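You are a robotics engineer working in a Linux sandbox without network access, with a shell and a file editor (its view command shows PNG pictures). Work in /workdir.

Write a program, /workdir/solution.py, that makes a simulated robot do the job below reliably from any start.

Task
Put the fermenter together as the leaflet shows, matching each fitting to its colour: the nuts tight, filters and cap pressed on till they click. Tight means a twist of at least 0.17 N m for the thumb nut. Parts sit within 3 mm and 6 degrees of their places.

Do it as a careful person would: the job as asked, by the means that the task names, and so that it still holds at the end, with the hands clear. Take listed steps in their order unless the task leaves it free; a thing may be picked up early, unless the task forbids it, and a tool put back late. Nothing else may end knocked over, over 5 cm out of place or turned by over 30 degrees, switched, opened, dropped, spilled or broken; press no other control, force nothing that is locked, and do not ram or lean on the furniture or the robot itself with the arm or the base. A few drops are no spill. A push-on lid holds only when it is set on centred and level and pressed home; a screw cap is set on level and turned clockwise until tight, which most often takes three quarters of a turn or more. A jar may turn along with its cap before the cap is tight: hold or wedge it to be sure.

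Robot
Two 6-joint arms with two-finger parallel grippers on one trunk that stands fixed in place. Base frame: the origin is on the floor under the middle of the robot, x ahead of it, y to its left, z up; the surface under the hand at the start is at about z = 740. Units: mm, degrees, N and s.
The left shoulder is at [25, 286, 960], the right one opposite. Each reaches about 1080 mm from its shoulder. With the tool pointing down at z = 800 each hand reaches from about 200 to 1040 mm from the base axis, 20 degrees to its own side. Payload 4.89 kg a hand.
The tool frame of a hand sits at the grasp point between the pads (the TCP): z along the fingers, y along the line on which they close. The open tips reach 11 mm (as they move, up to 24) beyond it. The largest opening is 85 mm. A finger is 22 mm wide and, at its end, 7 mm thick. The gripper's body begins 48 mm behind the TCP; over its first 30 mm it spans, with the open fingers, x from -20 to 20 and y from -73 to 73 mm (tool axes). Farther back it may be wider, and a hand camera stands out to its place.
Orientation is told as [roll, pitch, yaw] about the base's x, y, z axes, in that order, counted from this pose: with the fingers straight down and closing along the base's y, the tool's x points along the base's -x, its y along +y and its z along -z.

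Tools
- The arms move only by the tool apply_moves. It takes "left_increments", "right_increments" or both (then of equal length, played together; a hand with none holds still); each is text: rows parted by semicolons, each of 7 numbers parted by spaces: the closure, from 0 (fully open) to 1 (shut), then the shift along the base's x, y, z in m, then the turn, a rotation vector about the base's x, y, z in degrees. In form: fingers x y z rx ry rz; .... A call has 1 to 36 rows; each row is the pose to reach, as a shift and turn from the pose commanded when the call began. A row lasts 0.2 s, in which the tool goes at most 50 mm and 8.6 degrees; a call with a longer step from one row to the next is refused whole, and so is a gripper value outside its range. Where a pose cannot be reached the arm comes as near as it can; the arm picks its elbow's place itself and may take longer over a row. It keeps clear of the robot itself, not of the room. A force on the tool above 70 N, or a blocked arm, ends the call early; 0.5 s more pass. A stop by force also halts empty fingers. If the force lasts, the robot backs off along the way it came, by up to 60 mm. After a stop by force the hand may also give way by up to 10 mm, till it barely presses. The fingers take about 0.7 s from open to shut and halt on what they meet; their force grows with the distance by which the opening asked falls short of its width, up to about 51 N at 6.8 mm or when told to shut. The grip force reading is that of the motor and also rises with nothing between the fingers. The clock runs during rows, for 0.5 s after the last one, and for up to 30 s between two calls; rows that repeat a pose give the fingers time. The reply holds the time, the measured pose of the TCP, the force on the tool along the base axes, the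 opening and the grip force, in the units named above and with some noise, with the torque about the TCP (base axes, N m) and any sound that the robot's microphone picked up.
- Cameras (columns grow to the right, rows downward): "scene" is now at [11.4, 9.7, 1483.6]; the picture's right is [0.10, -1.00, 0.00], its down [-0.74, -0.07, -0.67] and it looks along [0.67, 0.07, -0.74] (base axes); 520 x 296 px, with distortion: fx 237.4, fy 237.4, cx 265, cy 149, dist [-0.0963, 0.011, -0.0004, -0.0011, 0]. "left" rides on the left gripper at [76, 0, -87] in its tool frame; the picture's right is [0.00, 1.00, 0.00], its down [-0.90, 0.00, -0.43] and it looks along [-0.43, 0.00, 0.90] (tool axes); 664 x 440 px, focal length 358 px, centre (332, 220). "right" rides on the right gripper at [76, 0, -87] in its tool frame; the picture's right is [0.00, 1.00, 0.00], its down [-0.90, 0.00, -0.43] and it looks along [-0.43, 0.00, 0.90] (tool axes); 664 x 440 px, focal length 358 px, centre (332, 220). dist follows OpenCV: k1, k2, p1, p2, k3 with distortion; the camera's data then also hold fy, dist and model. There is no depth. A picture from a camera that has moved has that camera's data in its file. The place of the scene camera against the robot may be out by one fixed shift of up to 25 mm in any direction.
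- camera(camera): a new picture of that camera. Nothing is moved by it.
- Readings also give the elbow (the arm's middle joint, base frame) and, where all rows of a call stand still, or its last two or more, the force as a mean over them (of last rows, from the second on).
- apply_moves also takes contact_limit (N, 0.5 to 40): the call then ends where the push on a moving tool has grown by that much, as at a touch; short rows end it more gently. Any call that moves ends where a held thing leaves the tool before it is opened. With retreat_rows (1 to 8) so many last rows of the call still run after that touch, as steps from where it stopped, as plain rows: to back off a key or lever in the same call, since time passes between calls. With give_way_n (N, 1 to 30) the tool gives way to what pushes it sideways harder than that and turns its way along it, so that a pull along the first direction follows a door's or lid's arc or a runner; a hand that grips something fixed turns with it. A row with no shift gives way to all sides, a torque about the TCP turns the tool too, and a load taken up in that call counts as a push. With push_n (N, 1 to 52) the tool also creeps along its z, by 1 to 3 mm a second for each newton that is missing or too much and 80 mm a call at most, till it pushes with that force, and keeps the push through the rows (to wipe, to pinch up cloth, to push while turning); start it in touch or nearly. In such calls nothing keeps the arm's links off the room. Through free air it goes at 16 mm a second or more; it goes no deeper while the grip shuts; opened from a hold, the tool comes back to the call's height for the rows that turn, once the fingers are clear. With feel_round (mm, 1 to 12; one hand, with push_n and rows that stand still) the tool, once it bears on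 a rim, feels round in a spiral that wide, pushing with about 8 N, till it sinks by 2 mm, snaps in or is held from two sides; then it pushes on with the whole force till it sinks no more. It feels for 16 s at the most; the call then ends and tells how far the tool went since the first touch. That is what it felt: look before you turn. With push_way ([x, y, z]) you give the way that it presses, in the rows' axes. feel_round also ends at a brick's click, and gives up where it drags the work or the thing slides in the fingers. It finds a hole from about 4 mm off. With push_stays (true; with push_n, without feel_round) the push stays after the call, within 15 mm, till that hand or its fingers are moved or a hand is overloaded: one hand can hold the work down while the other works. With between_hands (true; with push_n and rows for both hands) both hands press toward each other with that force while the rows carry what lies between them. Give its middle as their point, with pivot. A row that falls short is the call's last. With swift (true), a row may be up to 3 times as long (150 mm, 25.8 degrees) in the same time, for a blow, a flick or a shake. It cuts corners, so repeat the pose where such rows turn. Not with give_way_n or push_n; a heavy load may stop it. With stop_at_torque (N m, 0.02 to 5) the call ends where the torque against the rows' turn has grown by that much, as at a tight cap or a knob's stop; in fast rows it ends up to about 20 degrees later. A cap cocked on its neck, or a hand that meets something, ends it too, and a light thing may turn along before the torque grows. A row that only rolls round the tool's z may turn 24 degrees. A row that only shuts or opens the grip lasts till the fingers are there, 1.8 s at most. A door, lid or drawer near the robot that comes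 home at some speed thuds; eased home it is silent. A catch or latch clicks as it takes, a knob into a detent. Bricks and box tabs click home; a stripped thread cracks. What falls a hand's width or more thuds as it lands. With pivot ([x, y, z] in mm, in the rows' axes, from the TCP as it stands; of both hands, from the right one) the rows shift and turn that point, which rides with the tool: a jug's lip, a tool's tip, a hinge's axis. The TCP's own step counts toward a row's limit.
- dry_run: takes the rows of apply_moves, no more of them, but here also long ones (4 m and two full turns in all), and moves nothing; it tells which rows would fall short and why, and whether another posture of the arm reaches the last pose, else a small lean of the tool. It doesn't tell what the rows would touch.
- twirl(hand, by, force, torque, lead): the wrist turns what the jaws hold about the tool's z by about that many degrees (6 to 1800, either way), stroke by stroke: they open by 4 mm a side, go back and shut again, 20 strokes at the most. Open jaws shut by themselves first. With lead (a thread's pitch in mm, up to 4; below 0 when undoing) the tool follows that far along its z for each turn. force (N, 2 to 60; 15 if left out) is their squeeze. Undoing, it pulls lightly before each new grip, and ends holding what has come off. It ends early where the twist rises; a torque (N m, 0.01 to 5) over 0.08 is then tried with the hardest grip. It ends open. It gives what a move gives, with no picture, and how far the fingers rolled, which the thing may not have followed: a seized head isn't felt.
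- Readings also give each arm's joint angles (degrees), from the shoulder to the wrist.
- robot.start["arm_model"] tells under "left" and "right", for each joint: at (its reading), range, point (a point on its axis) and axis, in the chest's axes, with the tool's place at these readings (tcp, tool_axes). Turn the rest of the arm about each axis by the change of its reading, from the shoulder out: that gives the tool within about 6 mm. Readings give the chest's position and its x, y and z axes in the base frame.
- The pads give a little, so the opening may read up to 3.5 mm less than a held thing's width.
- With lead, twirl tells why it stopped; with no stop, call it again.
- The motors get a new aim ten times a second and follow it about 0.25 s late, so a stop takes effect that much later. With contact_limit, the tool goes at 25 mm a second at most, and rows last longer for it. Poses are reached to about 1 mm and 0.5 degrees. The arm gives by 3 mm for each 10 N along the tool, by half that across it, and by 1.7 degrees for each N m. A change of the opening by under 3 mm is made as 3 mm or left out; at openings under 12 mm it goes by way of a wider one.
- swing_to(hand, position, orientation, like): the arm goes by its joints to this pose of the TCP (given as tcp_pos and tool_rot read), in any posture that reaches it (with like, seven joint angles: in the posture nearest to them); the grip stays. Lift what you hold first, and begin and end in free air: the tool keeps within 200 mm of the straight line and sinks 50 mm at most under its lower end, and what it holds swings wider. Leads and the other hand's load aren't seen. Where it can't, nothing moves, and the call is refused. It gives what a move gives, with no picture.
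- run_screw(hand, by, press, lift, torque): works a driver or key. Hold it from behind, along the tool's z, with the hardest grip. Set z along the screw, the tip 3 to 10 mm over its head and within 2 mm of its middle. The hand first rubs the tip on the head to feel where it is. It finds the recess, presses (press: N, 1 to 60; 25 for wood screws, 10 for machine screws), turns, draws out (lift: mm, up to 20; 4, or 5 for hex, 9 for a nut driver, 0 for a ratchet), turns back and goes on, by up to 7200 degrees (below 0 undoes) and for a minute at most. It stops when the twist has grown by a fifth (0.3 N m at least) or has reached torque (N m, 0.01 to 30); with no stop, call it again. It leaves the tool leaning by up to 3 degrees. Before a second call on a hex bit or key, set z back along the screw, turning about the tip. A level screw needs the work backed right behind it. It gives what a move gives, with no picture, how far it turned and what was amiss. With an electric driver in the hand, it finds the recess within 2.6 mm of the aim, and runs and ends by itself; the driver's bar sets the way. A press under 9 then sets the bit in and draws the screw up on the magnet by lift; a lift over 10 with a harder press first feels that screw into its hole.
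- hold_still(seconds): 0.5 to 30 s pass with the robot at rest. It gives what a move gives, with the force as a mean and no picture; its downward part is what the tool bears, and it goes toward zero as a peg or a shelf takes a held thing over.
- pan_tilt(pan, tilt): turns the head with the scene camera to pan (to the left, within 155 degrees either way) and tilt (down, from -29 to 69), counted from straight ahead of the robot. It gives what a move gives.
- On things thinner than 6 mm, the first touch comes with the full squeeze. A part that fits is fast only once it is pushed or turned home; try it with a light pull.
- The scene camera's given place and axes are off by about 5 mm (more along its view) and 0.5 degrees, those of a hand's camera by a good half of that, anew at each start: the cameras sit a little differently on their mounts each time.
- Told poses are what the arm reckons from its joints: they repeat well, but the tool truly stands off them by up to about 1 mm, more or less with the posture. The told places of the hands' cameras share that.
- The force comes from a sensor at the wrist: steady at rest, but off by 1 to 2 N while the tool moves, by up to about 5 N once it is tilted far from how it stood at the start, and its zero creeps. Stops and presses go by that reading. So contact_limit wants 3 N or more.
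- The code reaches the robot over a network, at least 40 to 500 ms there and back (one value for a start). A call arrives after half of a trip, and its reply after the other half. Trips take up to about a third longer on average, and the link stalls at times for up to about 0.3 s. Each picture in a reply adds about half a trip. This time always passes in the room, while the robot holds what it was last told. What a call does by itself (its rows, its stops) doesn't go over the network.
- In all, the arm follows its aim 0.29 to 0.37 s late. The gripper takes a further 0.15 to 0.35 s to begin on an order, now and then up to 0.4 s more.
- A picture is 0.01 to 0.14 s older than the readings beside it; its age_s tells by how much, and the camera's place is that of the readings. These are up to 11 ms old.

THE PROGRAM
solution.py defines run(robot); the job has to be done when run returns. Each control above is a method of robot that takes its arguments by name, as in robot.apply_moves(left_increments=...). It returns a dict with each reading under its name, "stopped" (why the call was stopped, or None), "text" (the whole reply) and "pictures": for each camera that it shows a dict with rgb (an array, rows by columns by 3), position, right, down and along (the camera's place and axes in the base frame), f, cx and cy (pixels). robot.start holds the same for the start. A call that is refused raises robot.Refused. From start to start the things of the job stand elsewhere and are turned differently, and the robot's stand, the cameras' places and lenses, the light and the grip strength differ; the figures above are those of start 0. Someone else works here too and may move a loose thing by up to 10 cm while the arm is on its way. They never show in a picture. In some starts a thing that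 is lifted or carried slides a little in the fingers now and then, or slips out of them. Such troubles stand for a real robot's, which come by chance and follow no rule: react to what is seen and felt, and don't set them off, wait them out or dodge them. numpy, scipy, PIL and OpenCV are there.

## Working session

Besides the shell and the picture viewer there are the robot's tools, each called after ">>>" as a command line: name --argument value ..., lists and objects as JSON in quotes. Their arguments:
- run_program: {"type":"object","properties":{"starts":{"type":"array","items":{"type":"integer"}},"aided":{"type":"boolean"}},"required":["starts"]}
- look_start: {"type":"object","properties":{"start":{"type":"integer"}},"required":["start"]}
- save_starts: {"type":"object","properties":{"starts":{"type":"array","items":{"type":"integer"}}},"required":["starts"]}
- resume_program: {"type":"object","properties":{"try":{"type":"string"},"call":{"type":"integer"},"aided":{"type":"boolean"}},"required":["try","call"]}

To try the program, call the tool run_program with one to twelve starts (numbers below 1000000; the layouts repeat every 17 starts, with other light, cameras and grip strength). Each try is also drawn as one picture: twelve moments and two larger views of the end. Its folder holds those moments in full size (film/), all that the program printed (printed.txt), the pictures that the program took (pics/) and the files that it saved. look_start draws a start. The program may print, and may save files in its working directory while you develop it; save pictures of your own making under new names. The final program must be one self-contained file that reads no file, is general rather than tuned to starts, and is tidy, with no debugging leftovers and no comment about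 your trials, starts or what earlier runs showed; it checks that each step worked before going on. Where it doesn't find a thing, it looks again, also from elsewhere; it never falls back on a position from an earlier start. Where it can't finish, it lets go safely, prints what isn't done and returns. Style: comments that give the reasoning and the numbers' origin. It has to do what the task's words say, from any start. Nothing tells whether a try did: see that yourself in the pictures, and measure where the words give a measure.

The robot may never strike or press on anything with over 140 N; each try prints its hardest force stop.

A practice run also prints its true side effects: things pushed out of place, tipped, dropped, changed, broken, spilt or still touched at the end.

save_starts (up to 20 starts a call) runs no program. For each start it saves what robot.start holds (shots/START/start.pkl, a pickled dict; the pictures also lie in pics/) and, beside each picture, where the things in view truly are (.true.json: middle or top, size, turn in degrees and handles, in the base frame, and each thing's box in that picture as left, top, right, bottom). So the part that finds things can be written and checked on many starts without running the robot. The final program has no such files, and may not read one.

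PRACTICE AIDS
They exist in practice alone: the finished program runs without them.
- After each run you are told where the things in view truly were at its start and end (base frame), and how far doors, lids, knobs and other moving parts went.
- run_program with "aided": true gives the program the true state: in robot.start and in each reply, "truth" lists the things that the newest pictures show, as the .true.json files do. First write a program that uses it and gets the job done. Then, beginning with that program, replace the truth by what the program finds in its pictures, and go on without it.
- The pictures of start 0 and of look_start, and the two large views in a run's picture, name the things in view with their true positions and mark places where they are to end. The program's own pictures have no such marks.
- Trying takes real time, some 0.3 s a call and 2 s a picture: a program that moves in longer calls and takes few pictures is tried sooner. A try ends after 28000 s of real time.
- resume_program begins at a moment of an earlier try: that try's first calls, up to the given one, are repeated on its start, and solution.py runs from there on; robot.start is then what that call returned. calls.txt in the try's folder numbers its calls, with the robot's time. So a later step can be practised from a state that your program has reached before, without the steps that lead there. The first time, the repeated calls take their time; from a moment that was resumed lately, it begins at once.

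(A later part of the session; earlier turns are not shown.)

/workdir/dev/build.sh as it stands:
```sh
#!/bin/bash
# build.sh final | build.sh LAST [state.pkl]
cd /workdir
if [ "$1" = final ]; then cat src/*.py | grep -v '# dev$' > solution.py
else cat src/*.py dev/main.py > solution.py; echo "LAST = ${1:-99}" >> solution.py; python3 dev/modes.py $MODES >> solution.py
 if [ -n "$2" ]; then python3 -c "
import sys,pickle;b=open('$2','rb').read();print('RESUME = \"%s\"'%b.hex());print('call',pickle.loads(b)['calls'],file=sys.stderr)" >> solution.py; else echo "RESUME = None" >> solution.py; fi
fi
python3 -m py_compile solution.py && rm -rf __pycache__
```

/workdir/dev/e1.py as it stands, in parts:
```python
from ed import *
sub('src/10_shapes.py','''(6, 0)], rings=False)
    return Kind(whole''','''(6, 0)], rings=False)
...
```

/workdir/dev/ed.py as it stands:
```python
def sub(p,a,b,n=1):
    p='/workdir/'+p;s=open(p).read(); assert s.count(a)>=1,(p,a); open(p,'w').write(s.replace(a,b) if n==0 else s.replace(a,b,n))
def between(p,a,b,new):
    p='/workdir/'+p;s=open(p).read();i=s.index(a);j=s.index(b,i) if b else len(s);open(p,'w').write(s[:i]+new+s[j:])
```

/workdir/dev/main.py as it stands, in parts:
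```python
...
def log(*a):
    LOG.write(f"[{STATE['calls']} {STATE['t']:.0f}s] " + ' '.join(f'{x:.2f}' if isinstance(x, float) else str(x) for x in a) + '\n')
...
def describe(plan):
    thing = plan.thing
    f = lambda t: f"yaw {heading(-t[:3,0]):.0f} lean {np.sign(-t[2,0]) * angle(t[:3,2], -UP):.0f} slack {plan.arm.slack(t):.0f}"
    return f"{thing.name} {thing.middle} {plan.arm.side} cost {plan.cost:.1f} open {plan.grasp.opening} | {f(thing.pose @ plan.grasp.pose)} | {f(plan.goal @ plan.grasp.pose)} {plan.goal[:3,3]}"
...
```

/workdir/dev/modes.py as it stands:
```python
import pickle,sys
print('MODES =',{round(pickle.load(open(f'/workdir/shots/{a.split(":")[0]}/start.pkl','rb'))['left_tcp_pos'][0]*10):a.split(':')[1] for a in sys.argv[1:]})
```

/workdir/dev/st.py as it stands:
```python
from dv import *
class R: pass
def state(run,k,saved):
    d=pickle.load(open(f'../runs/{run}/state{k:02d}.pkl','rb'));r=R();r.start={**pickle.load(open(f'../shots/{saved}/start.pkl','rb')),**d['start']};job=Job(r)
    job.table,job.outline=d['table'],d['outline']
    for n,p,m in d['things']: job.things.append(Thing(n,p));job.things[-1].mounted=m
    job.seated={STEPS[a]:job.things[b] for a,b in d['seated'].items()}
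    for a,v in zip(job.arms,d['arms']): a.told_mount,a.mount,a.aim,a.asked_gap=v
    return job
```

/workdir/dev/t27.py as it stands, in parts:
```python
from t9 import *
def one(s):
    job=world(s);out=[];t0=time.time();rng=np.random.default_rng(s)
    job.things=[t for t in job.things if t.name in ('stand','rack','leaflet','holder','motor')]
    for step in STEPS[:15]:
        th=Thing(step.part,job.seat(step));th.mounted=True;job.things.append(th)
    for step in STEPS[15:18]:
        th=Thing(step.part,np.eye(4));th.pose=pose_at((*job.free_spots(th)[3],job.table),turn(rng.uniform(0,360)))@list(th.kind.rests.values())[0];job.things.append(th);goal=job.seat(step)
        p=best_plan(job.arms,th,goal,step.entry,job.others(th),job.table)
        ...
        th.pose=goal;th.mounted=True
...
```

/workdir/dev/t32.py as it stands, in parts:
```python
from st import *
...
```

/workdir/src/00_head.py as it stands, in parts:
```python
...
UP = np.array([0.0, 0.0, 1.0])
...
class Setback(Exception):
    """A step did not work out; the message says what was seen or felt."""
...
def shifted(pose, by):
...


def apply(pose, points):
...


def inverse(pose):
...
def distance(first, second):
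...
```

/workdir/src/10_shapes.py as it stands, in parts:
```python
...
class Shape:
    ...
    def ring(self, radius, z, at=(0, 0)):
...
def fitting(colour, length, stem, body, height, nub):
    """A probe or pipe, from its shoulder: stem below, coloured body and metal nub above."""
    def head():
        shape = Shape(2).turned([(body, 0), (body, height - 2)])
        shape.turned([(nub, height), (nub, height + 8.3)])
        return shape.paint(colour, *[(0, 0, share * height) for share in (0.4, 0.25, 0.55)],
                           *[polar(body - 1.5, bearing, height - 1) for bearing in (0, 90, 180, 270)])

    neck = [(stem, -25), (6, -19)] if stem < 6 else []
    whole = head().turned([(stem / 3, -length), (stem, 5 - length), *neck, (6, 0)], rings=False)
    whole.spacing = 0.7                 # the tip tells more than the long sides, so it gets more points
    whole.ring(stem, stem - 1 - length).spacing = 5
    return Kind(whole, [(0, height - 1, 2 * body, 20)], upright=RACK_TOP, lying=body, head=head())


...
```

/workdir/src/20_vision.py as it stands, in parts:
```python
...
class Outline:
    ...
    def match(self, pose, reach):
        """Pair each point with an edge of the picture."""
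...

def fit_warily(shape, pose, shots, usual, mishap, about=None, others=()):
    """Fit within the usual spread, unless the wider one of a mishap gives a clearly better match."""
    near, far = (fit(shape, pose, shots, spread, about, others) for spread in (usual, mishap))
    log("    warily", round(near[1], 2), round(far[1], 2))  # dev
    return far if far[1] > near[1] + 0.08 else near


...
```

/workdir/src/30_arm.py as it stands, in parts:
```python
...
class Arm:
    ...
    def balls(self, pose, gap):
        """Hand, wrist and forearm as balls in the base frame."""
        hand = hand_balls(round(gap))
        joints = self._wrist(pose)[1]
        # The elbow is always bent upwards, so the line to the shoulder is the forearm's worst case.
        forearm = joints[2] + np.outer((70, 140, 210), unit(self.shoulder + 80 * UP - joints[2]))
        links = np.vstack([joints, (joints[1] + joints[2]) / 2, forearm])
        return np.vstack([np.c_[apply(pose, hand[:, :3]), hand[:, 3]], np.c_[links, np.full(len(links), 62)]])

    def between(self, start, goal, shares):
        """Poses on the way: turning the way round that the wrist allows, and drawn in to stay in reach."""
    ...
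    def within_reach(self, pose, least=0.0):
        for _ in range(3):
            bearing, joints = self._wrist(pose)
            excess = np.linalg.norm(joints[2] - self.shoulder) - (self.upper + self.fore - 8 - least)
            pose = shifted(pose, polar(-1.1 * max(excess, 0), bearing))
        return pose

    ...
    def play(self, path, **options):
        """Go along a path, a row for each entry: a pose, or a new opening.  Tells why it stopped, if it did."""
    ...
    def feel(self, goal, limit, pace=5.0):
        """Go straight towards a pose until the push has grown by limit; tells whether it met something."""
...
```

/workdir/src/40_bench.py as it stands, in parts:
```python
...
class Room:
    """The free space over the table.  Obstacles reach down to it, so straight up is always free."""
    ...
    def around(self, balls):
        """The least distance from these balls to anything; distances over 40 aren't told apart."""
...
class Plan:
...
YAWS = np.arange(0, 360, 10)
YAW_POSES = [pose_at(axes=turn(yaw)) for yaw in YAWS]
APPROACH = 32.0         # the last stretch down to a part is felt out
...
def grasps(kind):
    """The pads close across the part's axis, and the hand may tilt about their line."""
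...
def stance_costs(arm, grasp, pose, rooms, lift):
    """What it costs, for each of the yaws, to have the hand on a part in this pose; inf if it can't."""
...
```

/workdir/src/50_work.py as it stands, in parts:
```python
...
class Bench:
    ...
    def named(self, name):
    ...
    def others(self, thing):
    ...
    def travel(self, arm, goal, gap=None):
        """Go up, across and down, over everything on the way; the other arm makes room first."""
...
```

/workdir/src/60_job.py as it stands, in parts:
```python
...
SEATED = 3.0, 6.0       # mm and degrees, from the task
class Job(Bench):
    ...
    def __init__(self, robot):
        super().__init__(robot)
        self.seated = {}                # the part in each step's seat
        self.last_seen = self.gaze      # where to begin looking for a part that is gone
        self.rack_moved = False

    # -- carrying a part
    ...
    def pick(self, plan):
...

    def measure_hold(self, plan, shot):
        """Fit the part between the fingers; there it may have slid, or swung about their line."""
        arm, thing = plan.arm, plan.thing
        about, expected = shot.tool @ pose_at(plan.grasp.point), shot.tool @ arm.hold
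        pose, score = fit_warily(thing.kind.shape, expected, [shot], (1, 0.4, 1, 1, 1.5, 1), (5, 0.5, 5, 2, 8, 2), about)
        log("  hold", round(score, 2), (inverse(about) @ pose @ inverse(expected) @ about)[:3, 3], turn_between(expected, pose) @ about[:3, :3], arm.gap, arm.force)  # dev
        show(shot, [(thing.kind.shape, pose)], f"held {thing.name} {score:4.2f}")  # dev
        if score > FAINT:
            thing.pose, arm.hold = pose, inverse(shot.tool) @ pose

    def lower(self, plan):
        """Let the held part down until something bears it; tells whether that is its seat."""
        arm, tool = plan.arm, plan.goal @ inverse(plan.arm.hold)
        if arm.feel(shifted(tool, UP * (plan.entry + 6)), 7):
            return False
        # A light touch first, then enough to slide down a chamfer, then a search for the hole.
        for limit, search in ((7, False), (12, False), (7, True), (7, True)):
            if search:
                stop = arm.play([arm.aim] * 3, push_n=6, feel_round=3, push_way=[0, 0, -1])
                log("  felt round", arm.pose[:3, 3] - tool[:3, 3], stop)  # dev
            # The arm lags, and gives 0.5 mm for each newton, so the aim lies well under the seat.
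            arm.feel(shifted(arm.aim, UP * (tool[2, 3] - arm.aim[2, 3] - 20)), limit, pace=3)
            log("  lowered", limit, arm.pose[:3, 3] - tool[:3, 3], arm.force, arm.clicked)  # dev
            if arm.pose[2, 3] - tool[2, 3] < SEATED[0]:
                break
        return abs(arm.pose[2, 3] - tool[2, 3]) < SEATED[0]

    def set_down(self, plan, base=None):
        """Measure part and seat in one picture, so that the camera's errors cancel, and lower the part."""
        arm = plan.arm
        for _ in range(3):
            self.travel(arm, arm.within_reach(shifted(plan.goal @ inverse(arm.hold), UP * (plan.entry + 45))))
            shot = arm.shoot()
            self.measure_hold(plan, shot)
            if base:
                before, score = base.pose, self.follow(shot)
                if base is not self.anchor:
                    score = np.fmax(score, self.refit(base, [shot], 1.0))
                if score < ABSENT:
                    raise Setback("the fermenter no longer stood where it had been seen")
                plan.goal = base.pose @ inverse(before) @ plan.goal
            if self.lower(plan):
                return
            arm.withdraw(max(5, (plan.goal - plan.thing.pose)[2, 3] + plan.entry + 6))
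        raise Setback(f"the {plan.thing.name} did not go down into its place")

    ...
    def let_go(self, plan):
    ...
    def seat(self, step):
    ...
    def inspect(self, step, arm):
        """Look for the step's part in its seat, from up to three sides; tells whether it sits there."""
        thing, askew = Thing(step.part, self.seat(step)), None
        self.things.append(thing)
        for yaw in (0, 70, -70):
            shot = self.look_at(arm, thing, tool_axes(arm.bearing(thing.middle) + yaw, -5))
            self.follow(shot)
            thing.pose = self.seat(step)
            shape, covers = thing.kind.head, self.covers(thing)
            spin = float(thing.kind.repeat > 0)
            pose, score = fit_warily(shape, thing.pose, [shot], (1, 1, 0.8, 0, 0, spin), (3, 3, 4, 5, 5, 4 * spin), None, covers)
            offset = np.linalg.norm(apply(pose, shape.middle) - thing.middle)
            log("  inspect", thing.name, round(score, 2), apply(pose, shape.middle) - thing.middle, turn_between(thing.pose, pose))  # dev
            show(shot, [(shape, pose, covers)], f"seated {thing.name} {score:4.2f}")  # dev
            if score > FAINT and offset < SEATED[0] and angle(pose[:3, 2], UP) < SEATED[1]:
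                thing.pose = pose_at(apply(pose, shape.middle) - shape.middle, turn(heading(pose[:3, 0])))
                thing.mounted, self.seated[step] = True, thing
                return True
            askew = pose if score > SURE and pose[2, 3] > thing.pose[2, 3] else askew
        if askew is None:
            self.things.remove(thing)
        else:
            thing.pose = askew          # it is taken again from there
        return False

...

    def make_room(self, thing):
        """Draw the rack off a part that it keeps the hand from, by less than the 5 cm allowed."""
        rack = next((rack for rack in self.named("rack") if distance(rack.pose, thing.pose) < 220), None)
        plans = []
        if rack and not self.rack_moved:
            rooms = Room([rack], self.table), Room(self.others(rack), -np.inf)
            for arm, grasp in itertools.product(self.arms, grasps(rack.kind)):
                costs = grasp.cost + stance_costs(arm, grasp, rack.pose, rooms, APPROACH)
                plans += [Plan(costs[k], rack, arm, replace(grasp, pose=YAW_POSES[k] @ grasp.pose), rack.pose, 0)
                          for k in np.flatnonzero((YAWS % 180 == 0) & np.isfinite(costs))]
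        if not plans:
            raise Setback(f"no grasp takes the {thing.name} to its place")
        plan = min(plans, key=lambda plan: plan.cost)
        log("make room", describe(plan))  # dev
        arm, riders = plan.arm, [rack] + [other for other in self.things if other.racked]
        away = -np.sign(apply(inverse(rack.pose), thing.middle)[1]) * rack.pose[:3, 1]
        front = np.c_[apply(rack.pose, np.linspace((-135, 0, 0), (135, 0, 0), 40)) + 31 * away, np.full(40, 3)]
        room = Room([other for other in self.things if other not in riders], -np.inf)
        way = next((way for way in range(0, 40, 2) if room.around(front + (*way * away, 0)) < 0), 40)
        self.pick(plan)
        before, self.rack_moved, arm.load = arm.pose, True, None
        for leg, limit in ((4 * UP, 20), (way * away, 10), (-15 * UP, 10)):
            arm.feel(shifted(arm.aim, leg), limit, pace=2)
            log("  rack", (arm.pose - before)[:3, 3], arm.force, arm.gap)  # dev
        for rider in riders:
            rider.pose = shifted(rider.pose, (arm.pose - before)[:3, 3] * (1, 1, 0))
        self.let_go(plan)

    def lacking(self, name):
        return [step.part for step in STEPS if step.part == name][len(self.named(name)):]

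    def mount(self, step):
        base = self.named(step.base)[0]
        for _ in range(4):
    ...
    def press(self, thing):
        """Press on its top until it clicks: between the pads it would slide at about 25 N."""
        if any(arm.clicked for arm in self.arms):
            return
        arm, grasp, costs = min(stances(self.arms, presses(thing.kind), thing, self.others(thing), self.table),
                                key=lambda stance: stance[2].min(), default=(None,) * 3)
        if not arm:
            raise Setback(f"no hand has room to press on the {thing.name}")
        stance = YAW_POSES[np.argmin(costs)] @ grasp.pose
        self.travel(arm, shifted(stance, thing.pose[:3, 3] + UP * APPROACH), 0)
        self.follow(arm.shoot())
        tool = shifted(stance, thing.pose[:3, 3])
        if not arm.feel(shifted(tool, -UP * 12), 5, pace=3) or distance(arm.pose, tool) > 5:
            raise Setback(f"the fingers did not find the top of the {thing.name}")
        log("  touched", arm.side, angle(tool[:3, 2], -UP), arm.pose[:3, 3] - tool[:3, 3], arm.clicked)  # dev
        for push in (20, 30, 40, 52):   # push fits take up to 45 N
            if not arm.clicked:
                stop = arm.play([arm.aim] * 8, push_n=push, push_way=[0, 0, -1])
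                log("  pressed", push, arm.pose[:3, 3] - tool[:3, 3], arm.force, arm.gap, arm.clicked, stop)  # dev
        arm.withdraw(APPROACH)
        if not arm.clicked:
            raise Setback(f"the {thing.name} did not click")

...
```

View /workdir/v/a.png

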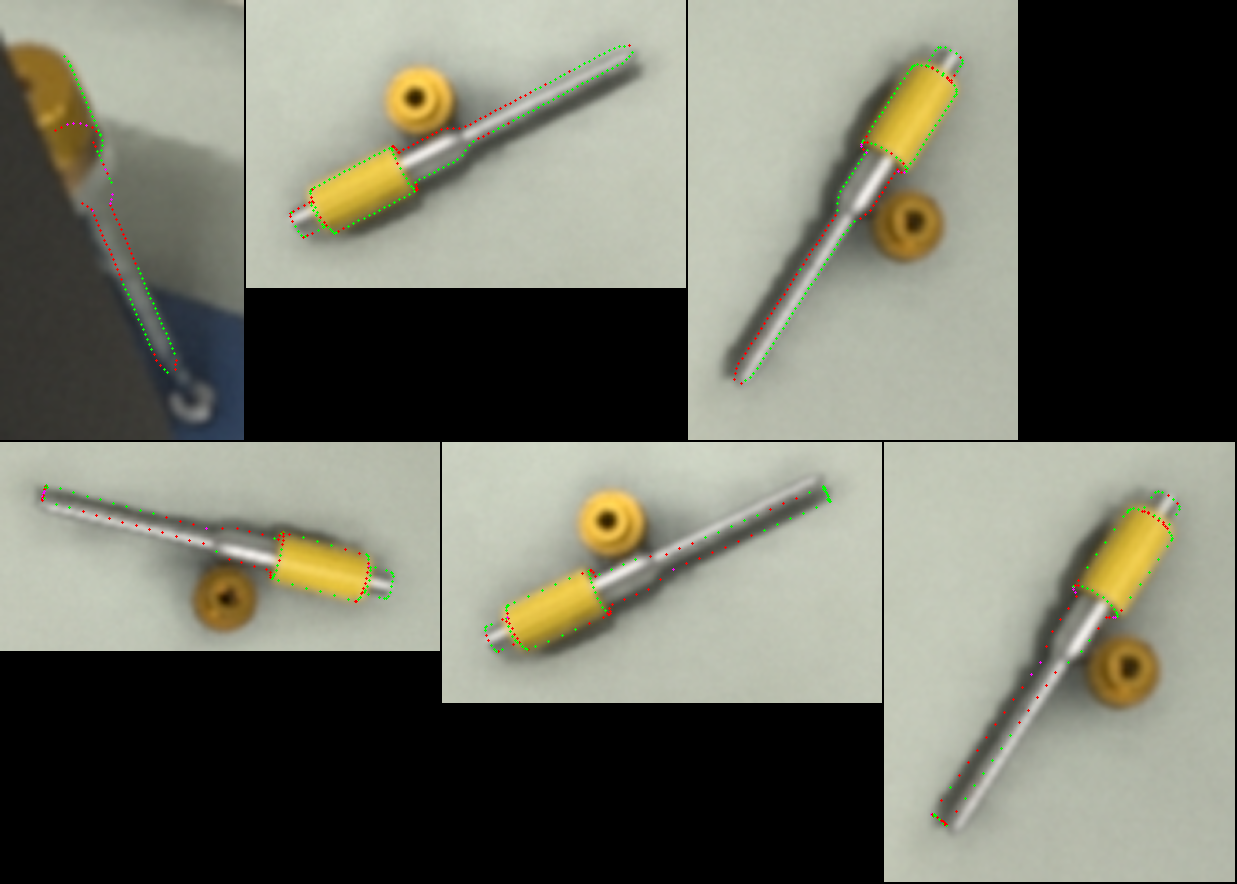

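```bash
cd /workdir/dev && python3 t34.py 2>&1 | cut -c1-200; python3 - <<'E'
from ed import *
sub('src/10_shapes.py','''    whole.spacing = 0.7                 # the tip tells more than the long sides, so it gets more points
    whole.ring(stem, stem - 1 - length).spacing = 5
''','')
E
echo; python3 t34.py all 2>&1 | cut -c1-200
```

```text
temperatur 11 score 0.45 0.67 swing -0.3+-0.2 max 0.7 dz 0.5 false gain [] | slid 5: gain [-0.01  0.01  0.02  0.03] found 10
oxygen pro 12 score 0.44 0.55 swing 0.3+-0.3 max 0.7 dz 0.2 false gain [-0.   -0.06] | slid 5: gain [-0.15 -0.03 -0.    0.01] found 11
acidity pr 11 score 0.60 0.66 swing 0.4+-0.3 max 0.8 dz 0.3 false gain [] | slid 5: gain [-0.16  0.    0.03  0.04] found 10
sampling p 11 score 0.46 0.61 swing -0.3+-0.1 max 0.6 dz 0.4 false gain [] | slid 5: gain [0.01 0.02 0.02 0.03] found 9
exhaust co 11 score 0.47 0.55 swing -0.4+-0.8 max 1.9 dz -0.3 false gain [0.02 0.02 0.01] | slid 5: gain [-0.01  0.03  0.06  0.06] found 10
air pipe   11 score 0.33 0.47 swing -0.5+-0.3 max 1.1 dz 0.1 false gain [ 0.06  0.05 -0.01] | slid 5: gain [0.   0.01 0.03 0.04] found 11

vessel     14 score 0.50 0.62 swing -0.6+-0.3 max 1.1 dz -2.0 false gain [ 0.01 -0.01 -0.08] | slid 5: gain [0.16 0.28] found 8
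cage       15 score 0.57 0.71 swing -0.2+-0.2 max 0.5 dz -0.4 false gain [0.02] | slid 5: gain [0.16 0.19 0.2  0.21] found 14
stirrer    15 score nan nan swing -0.1+-0.5 max 1.8 dz 0.2 false gain [0.08] | slid 5: gain [0.04 0.05 0.16  nan] found 14
gasket     14 score 0.60 0.66 swing -0.1+-0.4 max 0.9 dz 0.8 false gain [-0.] | slid 5: gain [-0.01  0.02  0.03  0.04] found 12
head plate 13 score 0.69 0.74 swing -0.3+-0.4 max 1.5 dz -0.1 false gain [] | slid 5: gain [0.18 0.19] found 13
nut        50 score 0.67 0.82 swing 0.3+-0.7 max 1.6 dz -0.1 false gain [] | slid 5: gain [0.04 0.04 0.04 0.04] found 50
temperatur 11 score 0.46 0.68 swing 0.3+-0.4 max 1.0 dz 0.2 false gain [-0.1] | slid 5: gain [-0.01  0.01  0.03  0.05] found 11
oxygen pro 12 score 0.42 0.53 swing 0.2+-0.5 max 1.1 dz 0.2 false gain [0.12 0.07 0.02] | slid 5: gain [-0.06 -0.01  0.03  0.03] found 11
acidity pr 11 score 0.59 0.66 swing 0.6+-0.4 max 1.3 dz 0.3 false gain [-0.02] | slid 5: gain [-0.05 -0.04  0.02  0.02] found 11
sampling p 11 score 0.49 0.61 swing 0.3+-0.3 max 0.6 dz 0.3 false gain [] | slid 5: gain [-0.01  0.    0.01  0.01] found 11
exhaust co 11 score 0.46 0.51 swing -0.7+-0.9 max 2.8 dz -0.0 false gain [0.04 0.04 0.03] | slid 5: gain [-0.02 -0.01 -0.    0.02] found 8
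air pipe   11 score 0.41 0.46 swing -0.0+-0.4 max 0.8 dz -0.0 false gain [ 0.08  0.02 -0.03] | slid 5: gain [0.   0.01 0.03 0.04] found 10
cap        13 score 0.30 0.70 swing 0.0+-0.5 max 1.1 dz -0.2 false gain [] | slid 5: gain [-0.13  0.    0.07  0.08] found 11
exhaust fi 11 score 0.47 0.71 swing -0.1+-0.1 max 0.3 dz 0.4 false gain [] | slid 5: gain [-0.04 -0.01  0.01  0.02] found 8
air filter 13 score 0.39 0.69 swing -0.0+-0.4 max 0.9 dz 0.0 false gain [0.09 0.04] | slid 5: gain [0.01 0.02 0.03 0.05] found 10
motor      11 score 0.77 0.81 swing -0.1+-0.2 max 0.4 dz 0.0 false gain [] | slid 5: gain [0.1  0.11 0.15 0.35] found 10
```

```bash
cd /workdir/dev && python3 - <<'E'
from ed import *
sub('src/20_vision.py','''def fit_warily(shape, pose, shots, usual, mishap, about=None, others=()):
    """Fit within the usual spread, unless the wider one of a mishap gives a clearly better match."""''','''def fit_warily(shape, pose, shots, usual, mishap, margin, about=None, others=()):
    """Fit within the usual spread, unless the wider one of a mishap scores better by the margin."""''')
sub('src/20_vision.py','near[1] + 0.08','near[1] + margin')
sub('src/60_job.py','def measure_hold(self, plan, shot):','def measure_hold(self, plan, shot, margin):')
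sub('src/60_job.py','''        pose, score = fit_warily(thing.kind.shape, expected, [shot], (1, 0.4, 1, 1, 1.5, 1), (5, 0.5, 5, 2, 8, 2), about)
''','''        pose, score = fit_warily(thing.kind.shape, expected, [shot], (1, 0.4, 1, 1, 1.5, 1), (5, 0.5, 5, 2, 8, 2),
                                 margin, about)
''')
sub('src/60_job.py','''        for _ in range(3):
            self.travel(arm, arm.within_reach(shifted(plan.goal''','''        for margin in (0.13, 0.08, 0.04):       # each miss makes it likelier that the part has slid
            self.travel(arm, arm.within_reach(shifted(plan.goal''')
sub('src/60_job.py','self.measure_hold(plan, shot)','self.measure_hold(plan, shot, margin)')
sub('src/60_job.py','''[shot], (1, 1, 0.8, 0, 0, spin), (3, 3, 4, 5, 5, 4 * spin), None, covers)''','''[shot], (1, 1, 0.8, 0, 0, spin), (3, 3, 4, 5, 5, 4 * spin),
                                     0.08, others=covers)''')
between('src/60_job.py','        # A light touch first, then enough','    def set_down','''        # A part that has gone deep is in, though it may have slid in the fingers; a look settles that later.
        leeway = np.clip(plan.entry / 3, SEATED[0], 10)
        # A light touch first, then enough to slide down a chamfer, then a search for the hole.
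        for limit, search, near_enough in [(7, False, SEATED[0]), (12, False, leeway)] + [(7, True, leeway)] * 2:
            if search:
                arm.play([arm.aim] * 3, push_n=6, feel_round=3, push_way=[0, 0, -1])
                log("  felt round", arm.pose[:3, 3] - tool[:3, 3])  # dev
            # The arm lags, and gives 0.5 mm for each newton, so the aim lies well under the seat.
            arm.feel(shifted(arm.aim, UP * (tool[2, 3] - arm.aim[2, 3] - 20)), limit, pace=3)
            log("  lowered", limit, arm.pose[:3, 3] - tool[:3, 3], arm.force, arm.clicked)  # dev
            if arm.pose[2, 3] - tool[2, 3] < near_enough:
                break
        return abs(arm.pose[2, 3] - tool[2, 3]) < leeway

''')
sub('src/60_job.py','stop = arm.play([arm.aim] * 8','arm.play([arm.aim] * 8')
sub('src/60_job.py','arm.clicked, stop)','arm.clicked)')
sub('src/30_arm.py','''np.c_[links, np.full(len(links), 62)]])''','''np.c_[links, [78] * 4 + [62] * 3]])''')
sub('src/60_job.py','        self.rack_moved = False\n','        self.rack_shift = np.zeros(3)   # how far the rack has been drawn aside\n')
between('src/60_job.py','    def make_room','    def lacking','''    def make_room(self, thing):
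        """Draw the rack off a part that it keeps the hand from: 40 mm in all, of the 50 allowed."""
        rack = next((rack for rack in self.named("rack") if distance(rack.pose, thing.pose) < 220), None)
        if not rack:
            raise Setback(f"no grasp takes the {thing.name} to its place")
        riders = [rack] + [other for other in self.things if other.racked]
        away = -np.sign(apply(inverse(rack.pose), thing.middle)[1]) * rack.pose[:3, 1]
        front = np.c_[apply(rack.pose, np.linspace((-135, 0, 0), (135, 0, 0), 40)) + 31 * away, np.full(40, 3)]
        room = Room([other for other in self.things if other not in riders], -np.inf)
        way = next(way for way in itertools.count(0, 2)
                   if way + self.rack_shift @ away > 39 or room.around(front + (*way * away, 0)) < 0)
        plans, rooms = [], (Room([rack], self.table), Room(self.others(rack), -np.inf))
        for arm, grasp in itertools.product(self.arms, grasps(rack.kind)):
            costs = grasp.cost + stance_costs(arm, grasp, rack.pose, rooms, APPROACH)
            plans += [Plan(costs[k], rack, arm, replace(grasp, pose=YAW_POSES[k] @ grasp.pose), rack.pose, 0)
                      for k in np.flatnonzero((YAWS % 180 == 0) & np.isfinite(costs))]
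        if way < 5 or not plans:
            raise Setback(f"the rack keeps the hand from the {thing.name}")
        plan = min(plans, key=lambda plan: plan.cost)
        log("make room", describe(plan))  # dev
        self.pick(plan)
        arm = plan.arm
        before, arm.load = arm.pose, None
        for leg, limit in ((4 * UP, 20), (way * away, 10), (-15 * UP, 10)):
            arm.feel(shifted(arm.aim, leg), limit, pace=2)
            log("  rack", (arm.pose - before)[:3, 3], arm.force, arm.gap)  # dev
        shift = (arm.pose - before)[:3, 3] * (1, 1, 0)
        self.rack_shift += shift
        for rider in riders:
            rider.pose = shifted(rider.pose, shift)
        self.let_go(plan)

''')
E
time python3 t9.py 0 1 2 3 4 5 6 7 8 9 10 11 12 13 14 15 16 112 2>&1 | cut -c1-330
```

```text
0 [] vess:l0/0 cage:l0/2 stir:via l90/6 gask:l0/1 head:l0/1 nut:l0/1 nut:l0/1 nut:r10/2 temp:r0/1 oxyg:r0/1 acid:r0/1 samp:r0/2 exha:r0/1 air :r0/5 moto:l0/0 13
1 [] vess:l0/0 cage:l0/2 stir:l30/5 gask:l0/1 head:l0/1 nut:l0/1 nut:l0/1 nut:l0/1 temp:r0/1 oxyg:r0/1 acid:r0/1 samp:r0/2 exha:l0/1 air :r0/4 moto:r0/1 8
2 [] vess:l0/0 cage:l0/2 stir:via l90/6 gask:l0/1 head:l0/1 nut:l0/1 nut:l0/1 nut:l0/1 temp:l0/2 oxyg:r10/3 acid:l0/1 samp:l0/2 exha:l0/1 air :r20/7 moto:r20/4 15
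3 [] vess:l0/0 cage:l0/2 stir:l60/6 gask:l0/1 head:l0/1 nut:l0/1 nut:l10/3 nut:l0/1 temp:r0/2 oxyg:r0/1 acid:l0/1 samp:l0/2 exha:l0/1 air :r10/5 moto:l0/0 9
4 [] vess:l0/0 cage:l0/2 stir:l60/6 gask:l0/1 head:l0/1 nut:l10/3 nut:l0/2 nut:l0/1 temp:l20/4 oxyg:r20/4 acid:l10/3 samp:l10/4 exha:l0/1 air :r45/10 moto:l10/2 11
5 [] vess:l0/0 cage:l0/2 stir:r60/6 gask:r0/1 head:l0/1 nut:l0/1 nut:r0/1 nut:r0/1 temp:r0/1 oxyg:r0/1 acid:l0/1 samp:r0/2 exha:l0/1 air :r0/4 moto:r0/1 7
6 [] vess:l0/0 cage:l0/2 stir:r30/5 gask:r0/1 head:l10/2 nut:l0/1 nut:l0/1 nut:r10/1 temp:l0/1 oxyg:r0/1 acid:l0/1 samp:r0/2 exha:l0/1 air :r0/4 moto:r0/0 9
7 [] vess:l0/1 cage:via l0/4 stir:l30/11 gask:r0/1 head:l10/2 nut:l0/1 nut:r0/1 nut:r0/1 temp:r10/3 oxyg:r10/3 acid:r10/3 samp:r0/2 exha:r0/1 air :r0/4 moto:r10/2 11
8 [] vess:l0/0 cage:l0/2 stir:r30/5 gask:l0/1 head:l0/1 nut:l0/1 nut:l0/1 nut:l10/4 nut:l0/1 temp:l20/5 oxyg:r20/4 acid:l10/4 samp:l20/5 exha:l10/2 air :r45/10 moto:l0/1 12
9 [] vess:l0/0 cage:l0/2 stir:via l90/6 gask:l0/1 head:l0/1 nut:l0/1 nut:l0/1 nut:l0/1 temp:l0/1 oxyg:l0/1 acid:l0/1 samp:l0/2 exha:l0/1 air :l0/4 moto:l0/0 15
10 [] vess:l0/1 cage:l0/3 stir:l45/5 gask:l0/1 head:l0/2 nut:l10/2 nut:r0/1 nut:l0/1 temp:r30/5 oxyg:r20/5 acid:r20/4 samp:r10/4 exha:r10/3 air :r20/10 moto:l20/3 10
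11 [] vess:l0/0 cage:l0/2 stir:r45/5 gask:l0/1 head:l0/1 nut:l0/1 nut:l0/1 nut:l0/1 temp:l0/1 oxyg:l0/1 acid:l0/1 samp:l0/1 exha:l0/1 air :l0/4 moto:l0/1 7
12 [] vess:l0/0 cage:l0/2 stir:r45/6 gask:l0/1 head:l0/1 nut:l0/1 nut:r0/1 nut:l0/1 temp:r0/1 oxyg:r0/1 acid:r0/1 samp:r0/2 exha:l0/1 air :r0/4 moto:l0/0 8
13 [] vess:l0/0 cage:l0/2 stir:l45/5 gask:l0/1 head:l0/1 nut:l0/1 nut:r0/1 nut:l0/1 temp:l10/3 oxyg:r10/4 acid:l0/2 samp:l10/3 exha:l0/1 air :l30/8 moto:r20/4 12
14 [] vess:l0/0 cage:via l0/3 stir:l60/7 gask:l0/1 head:l0/1 nut:r0/1 nut:l0/1 nut:l0/1 temp:r0/1 oxyg:r0/1 acid:r0/1 samp:r0/2 exha:r0/1 air :r0/4 moto:r0/0 12
15 [] vess:l0/0 cage:l0/2 stir:r45/5 gask:l0/1 head:r0/1 nut:r0/1 nut:r0/1 nut:r0/1 temp:r0/1 oxyg:r0/1 acid:r0/1 samp:r0/2 exha:r0/1 air :r0/4 moto:r0/0 7
16 [] vess:l0/0 cage:l0/2 stir:l45/5 gask:l0/1 head:l0/1 nut:l0/1 nut:l0/1 nut:r10/4 temp:l10/3 oxyg:l20/4 acid:l0/2 samp:l10/3 exha:l0/1 air :l30/8 moto:l0/1 10
112 [] vess:r0/0 cage:r0/2 stir:r45/5 gask:r0/1 head:r0/1 nut:r10/1 nut:r0/1 nut:r0/1 nut:r0/1 temp:r0/1 oxyg:r0/1 acid:r0/1 samp:r0/2 exha:r0/1 air :r0/4 moto:r0/1 6
real	1m31.593s
user	2m45.432s
sys	0m13.047s
```

```bash
cd /workdir/dev && time python3 t27.py 0 1 2 3 4 5 6 7 8 9 10 11 12 13 14 15 16 112 2>&1 | cut -c1-200; python3 t32.py
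```

```text
0 cap:l0/1 p0/0.5 exha:r60/6 p0/0.2 air :via r90/6 p0/0.6 28
1 cap:l0/1 p0/0.5 exha:via r90/6 p0/0.2 air :l30/7 p0/0.5 31
2 cap:l0/1 p0/0.5 exha:l60/5 p0/0.2 air :r45/6 p0/0.6 7
3 cap:l0/1 p0/0.5 exha:r60/6 p0/0.2 air :r45/6 p0/0.6 8
4 cap:l0/1 p0/0.5 exha:l60/5 p0/0.2 air :l60/6 p0/0.6 6
5 cap:l0/1 p0/0.5 exha:l45/5 p0/0.2 air :l60/6 p0/0.6 11
6 cap:r0/2 p0/0.5 exha:l60/5 p0/0.2 air :l60/6 p0/0.5 12
7 cap:r0/1 p0/0.5 exha:l60/6 p0/0.2 air :r60/6 p0/0.8 6
8 cap:l0/3 p0/0.5 exha:via r90/12 p0/0.2 air :via r90/9 p0/0.6 55
9 cap:l0/1 p0/0.5 exha:l60/5 p0/0.2 air :l60/6 p0/0.6 7
10 cap:l0/1 p0/1.1 exha:l45/5 p10/0.8 air :l60/13 p10/1.2 5
11 cap:l0/1 p0/0.5 exha:l60/5 p0/0.2 air :l45/5 p0/0.5 7
12 cap:l0/1 p0/0.5 exha:l60/5 p0/0.2 air :r60/12 p0/0.6 8
13 cap:l0/1 p0/0.5 exha:l60/6 p0/0.2 air :l45/8 p0/0.5 8
14 cap:l0/1 p0/0.5 exha:l60/5 p0/0.2 air :r60/6 p0/0.6 11
15 cap:l0/1 p0/0.5 exha:l60/6 p0/0.2 air :l60/6 p0/0.6 8
16 cap:l0/1 p0/0.5 exha:l60/5 p0/0.2 air :via r90/7 p0/0.5 27
112 cap:r0/1 p0/0.5 exha:r60/11 p0/0.2 air :via r90/6 p0/0.5 19
relay stirrer [433.96 255.49 764.24] left cost 6.4 open 19 | yaw -46 lean -0 slack 480 | yaw -45 lean 0 slack 158 [637.48 -97.48 763.96] 11
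relay air filter [887.5  177.64 752.81] left cost 12.1 open 44.7 | yaw 69 lean -40 slack 19 | yaw 90 lean 0 slack 80 [778.85 -40.   753.04] 21
relay nut [591.56 -42.68 750.14] left cost 12.5 open 25.0 | yaw -21 lean -10 slack 168 | yaw -0 lean 0 slack 243 [620.    31.   750.25] 26
real	2m14.797s
user	3m24.704s
sys	0m49.426s
```

```bash
cd /workdir && dev/build.sh && tail -3 solution.py | cut -c1-100
```

```text
LAST = 99
MODES = {}
RESUME = None
```

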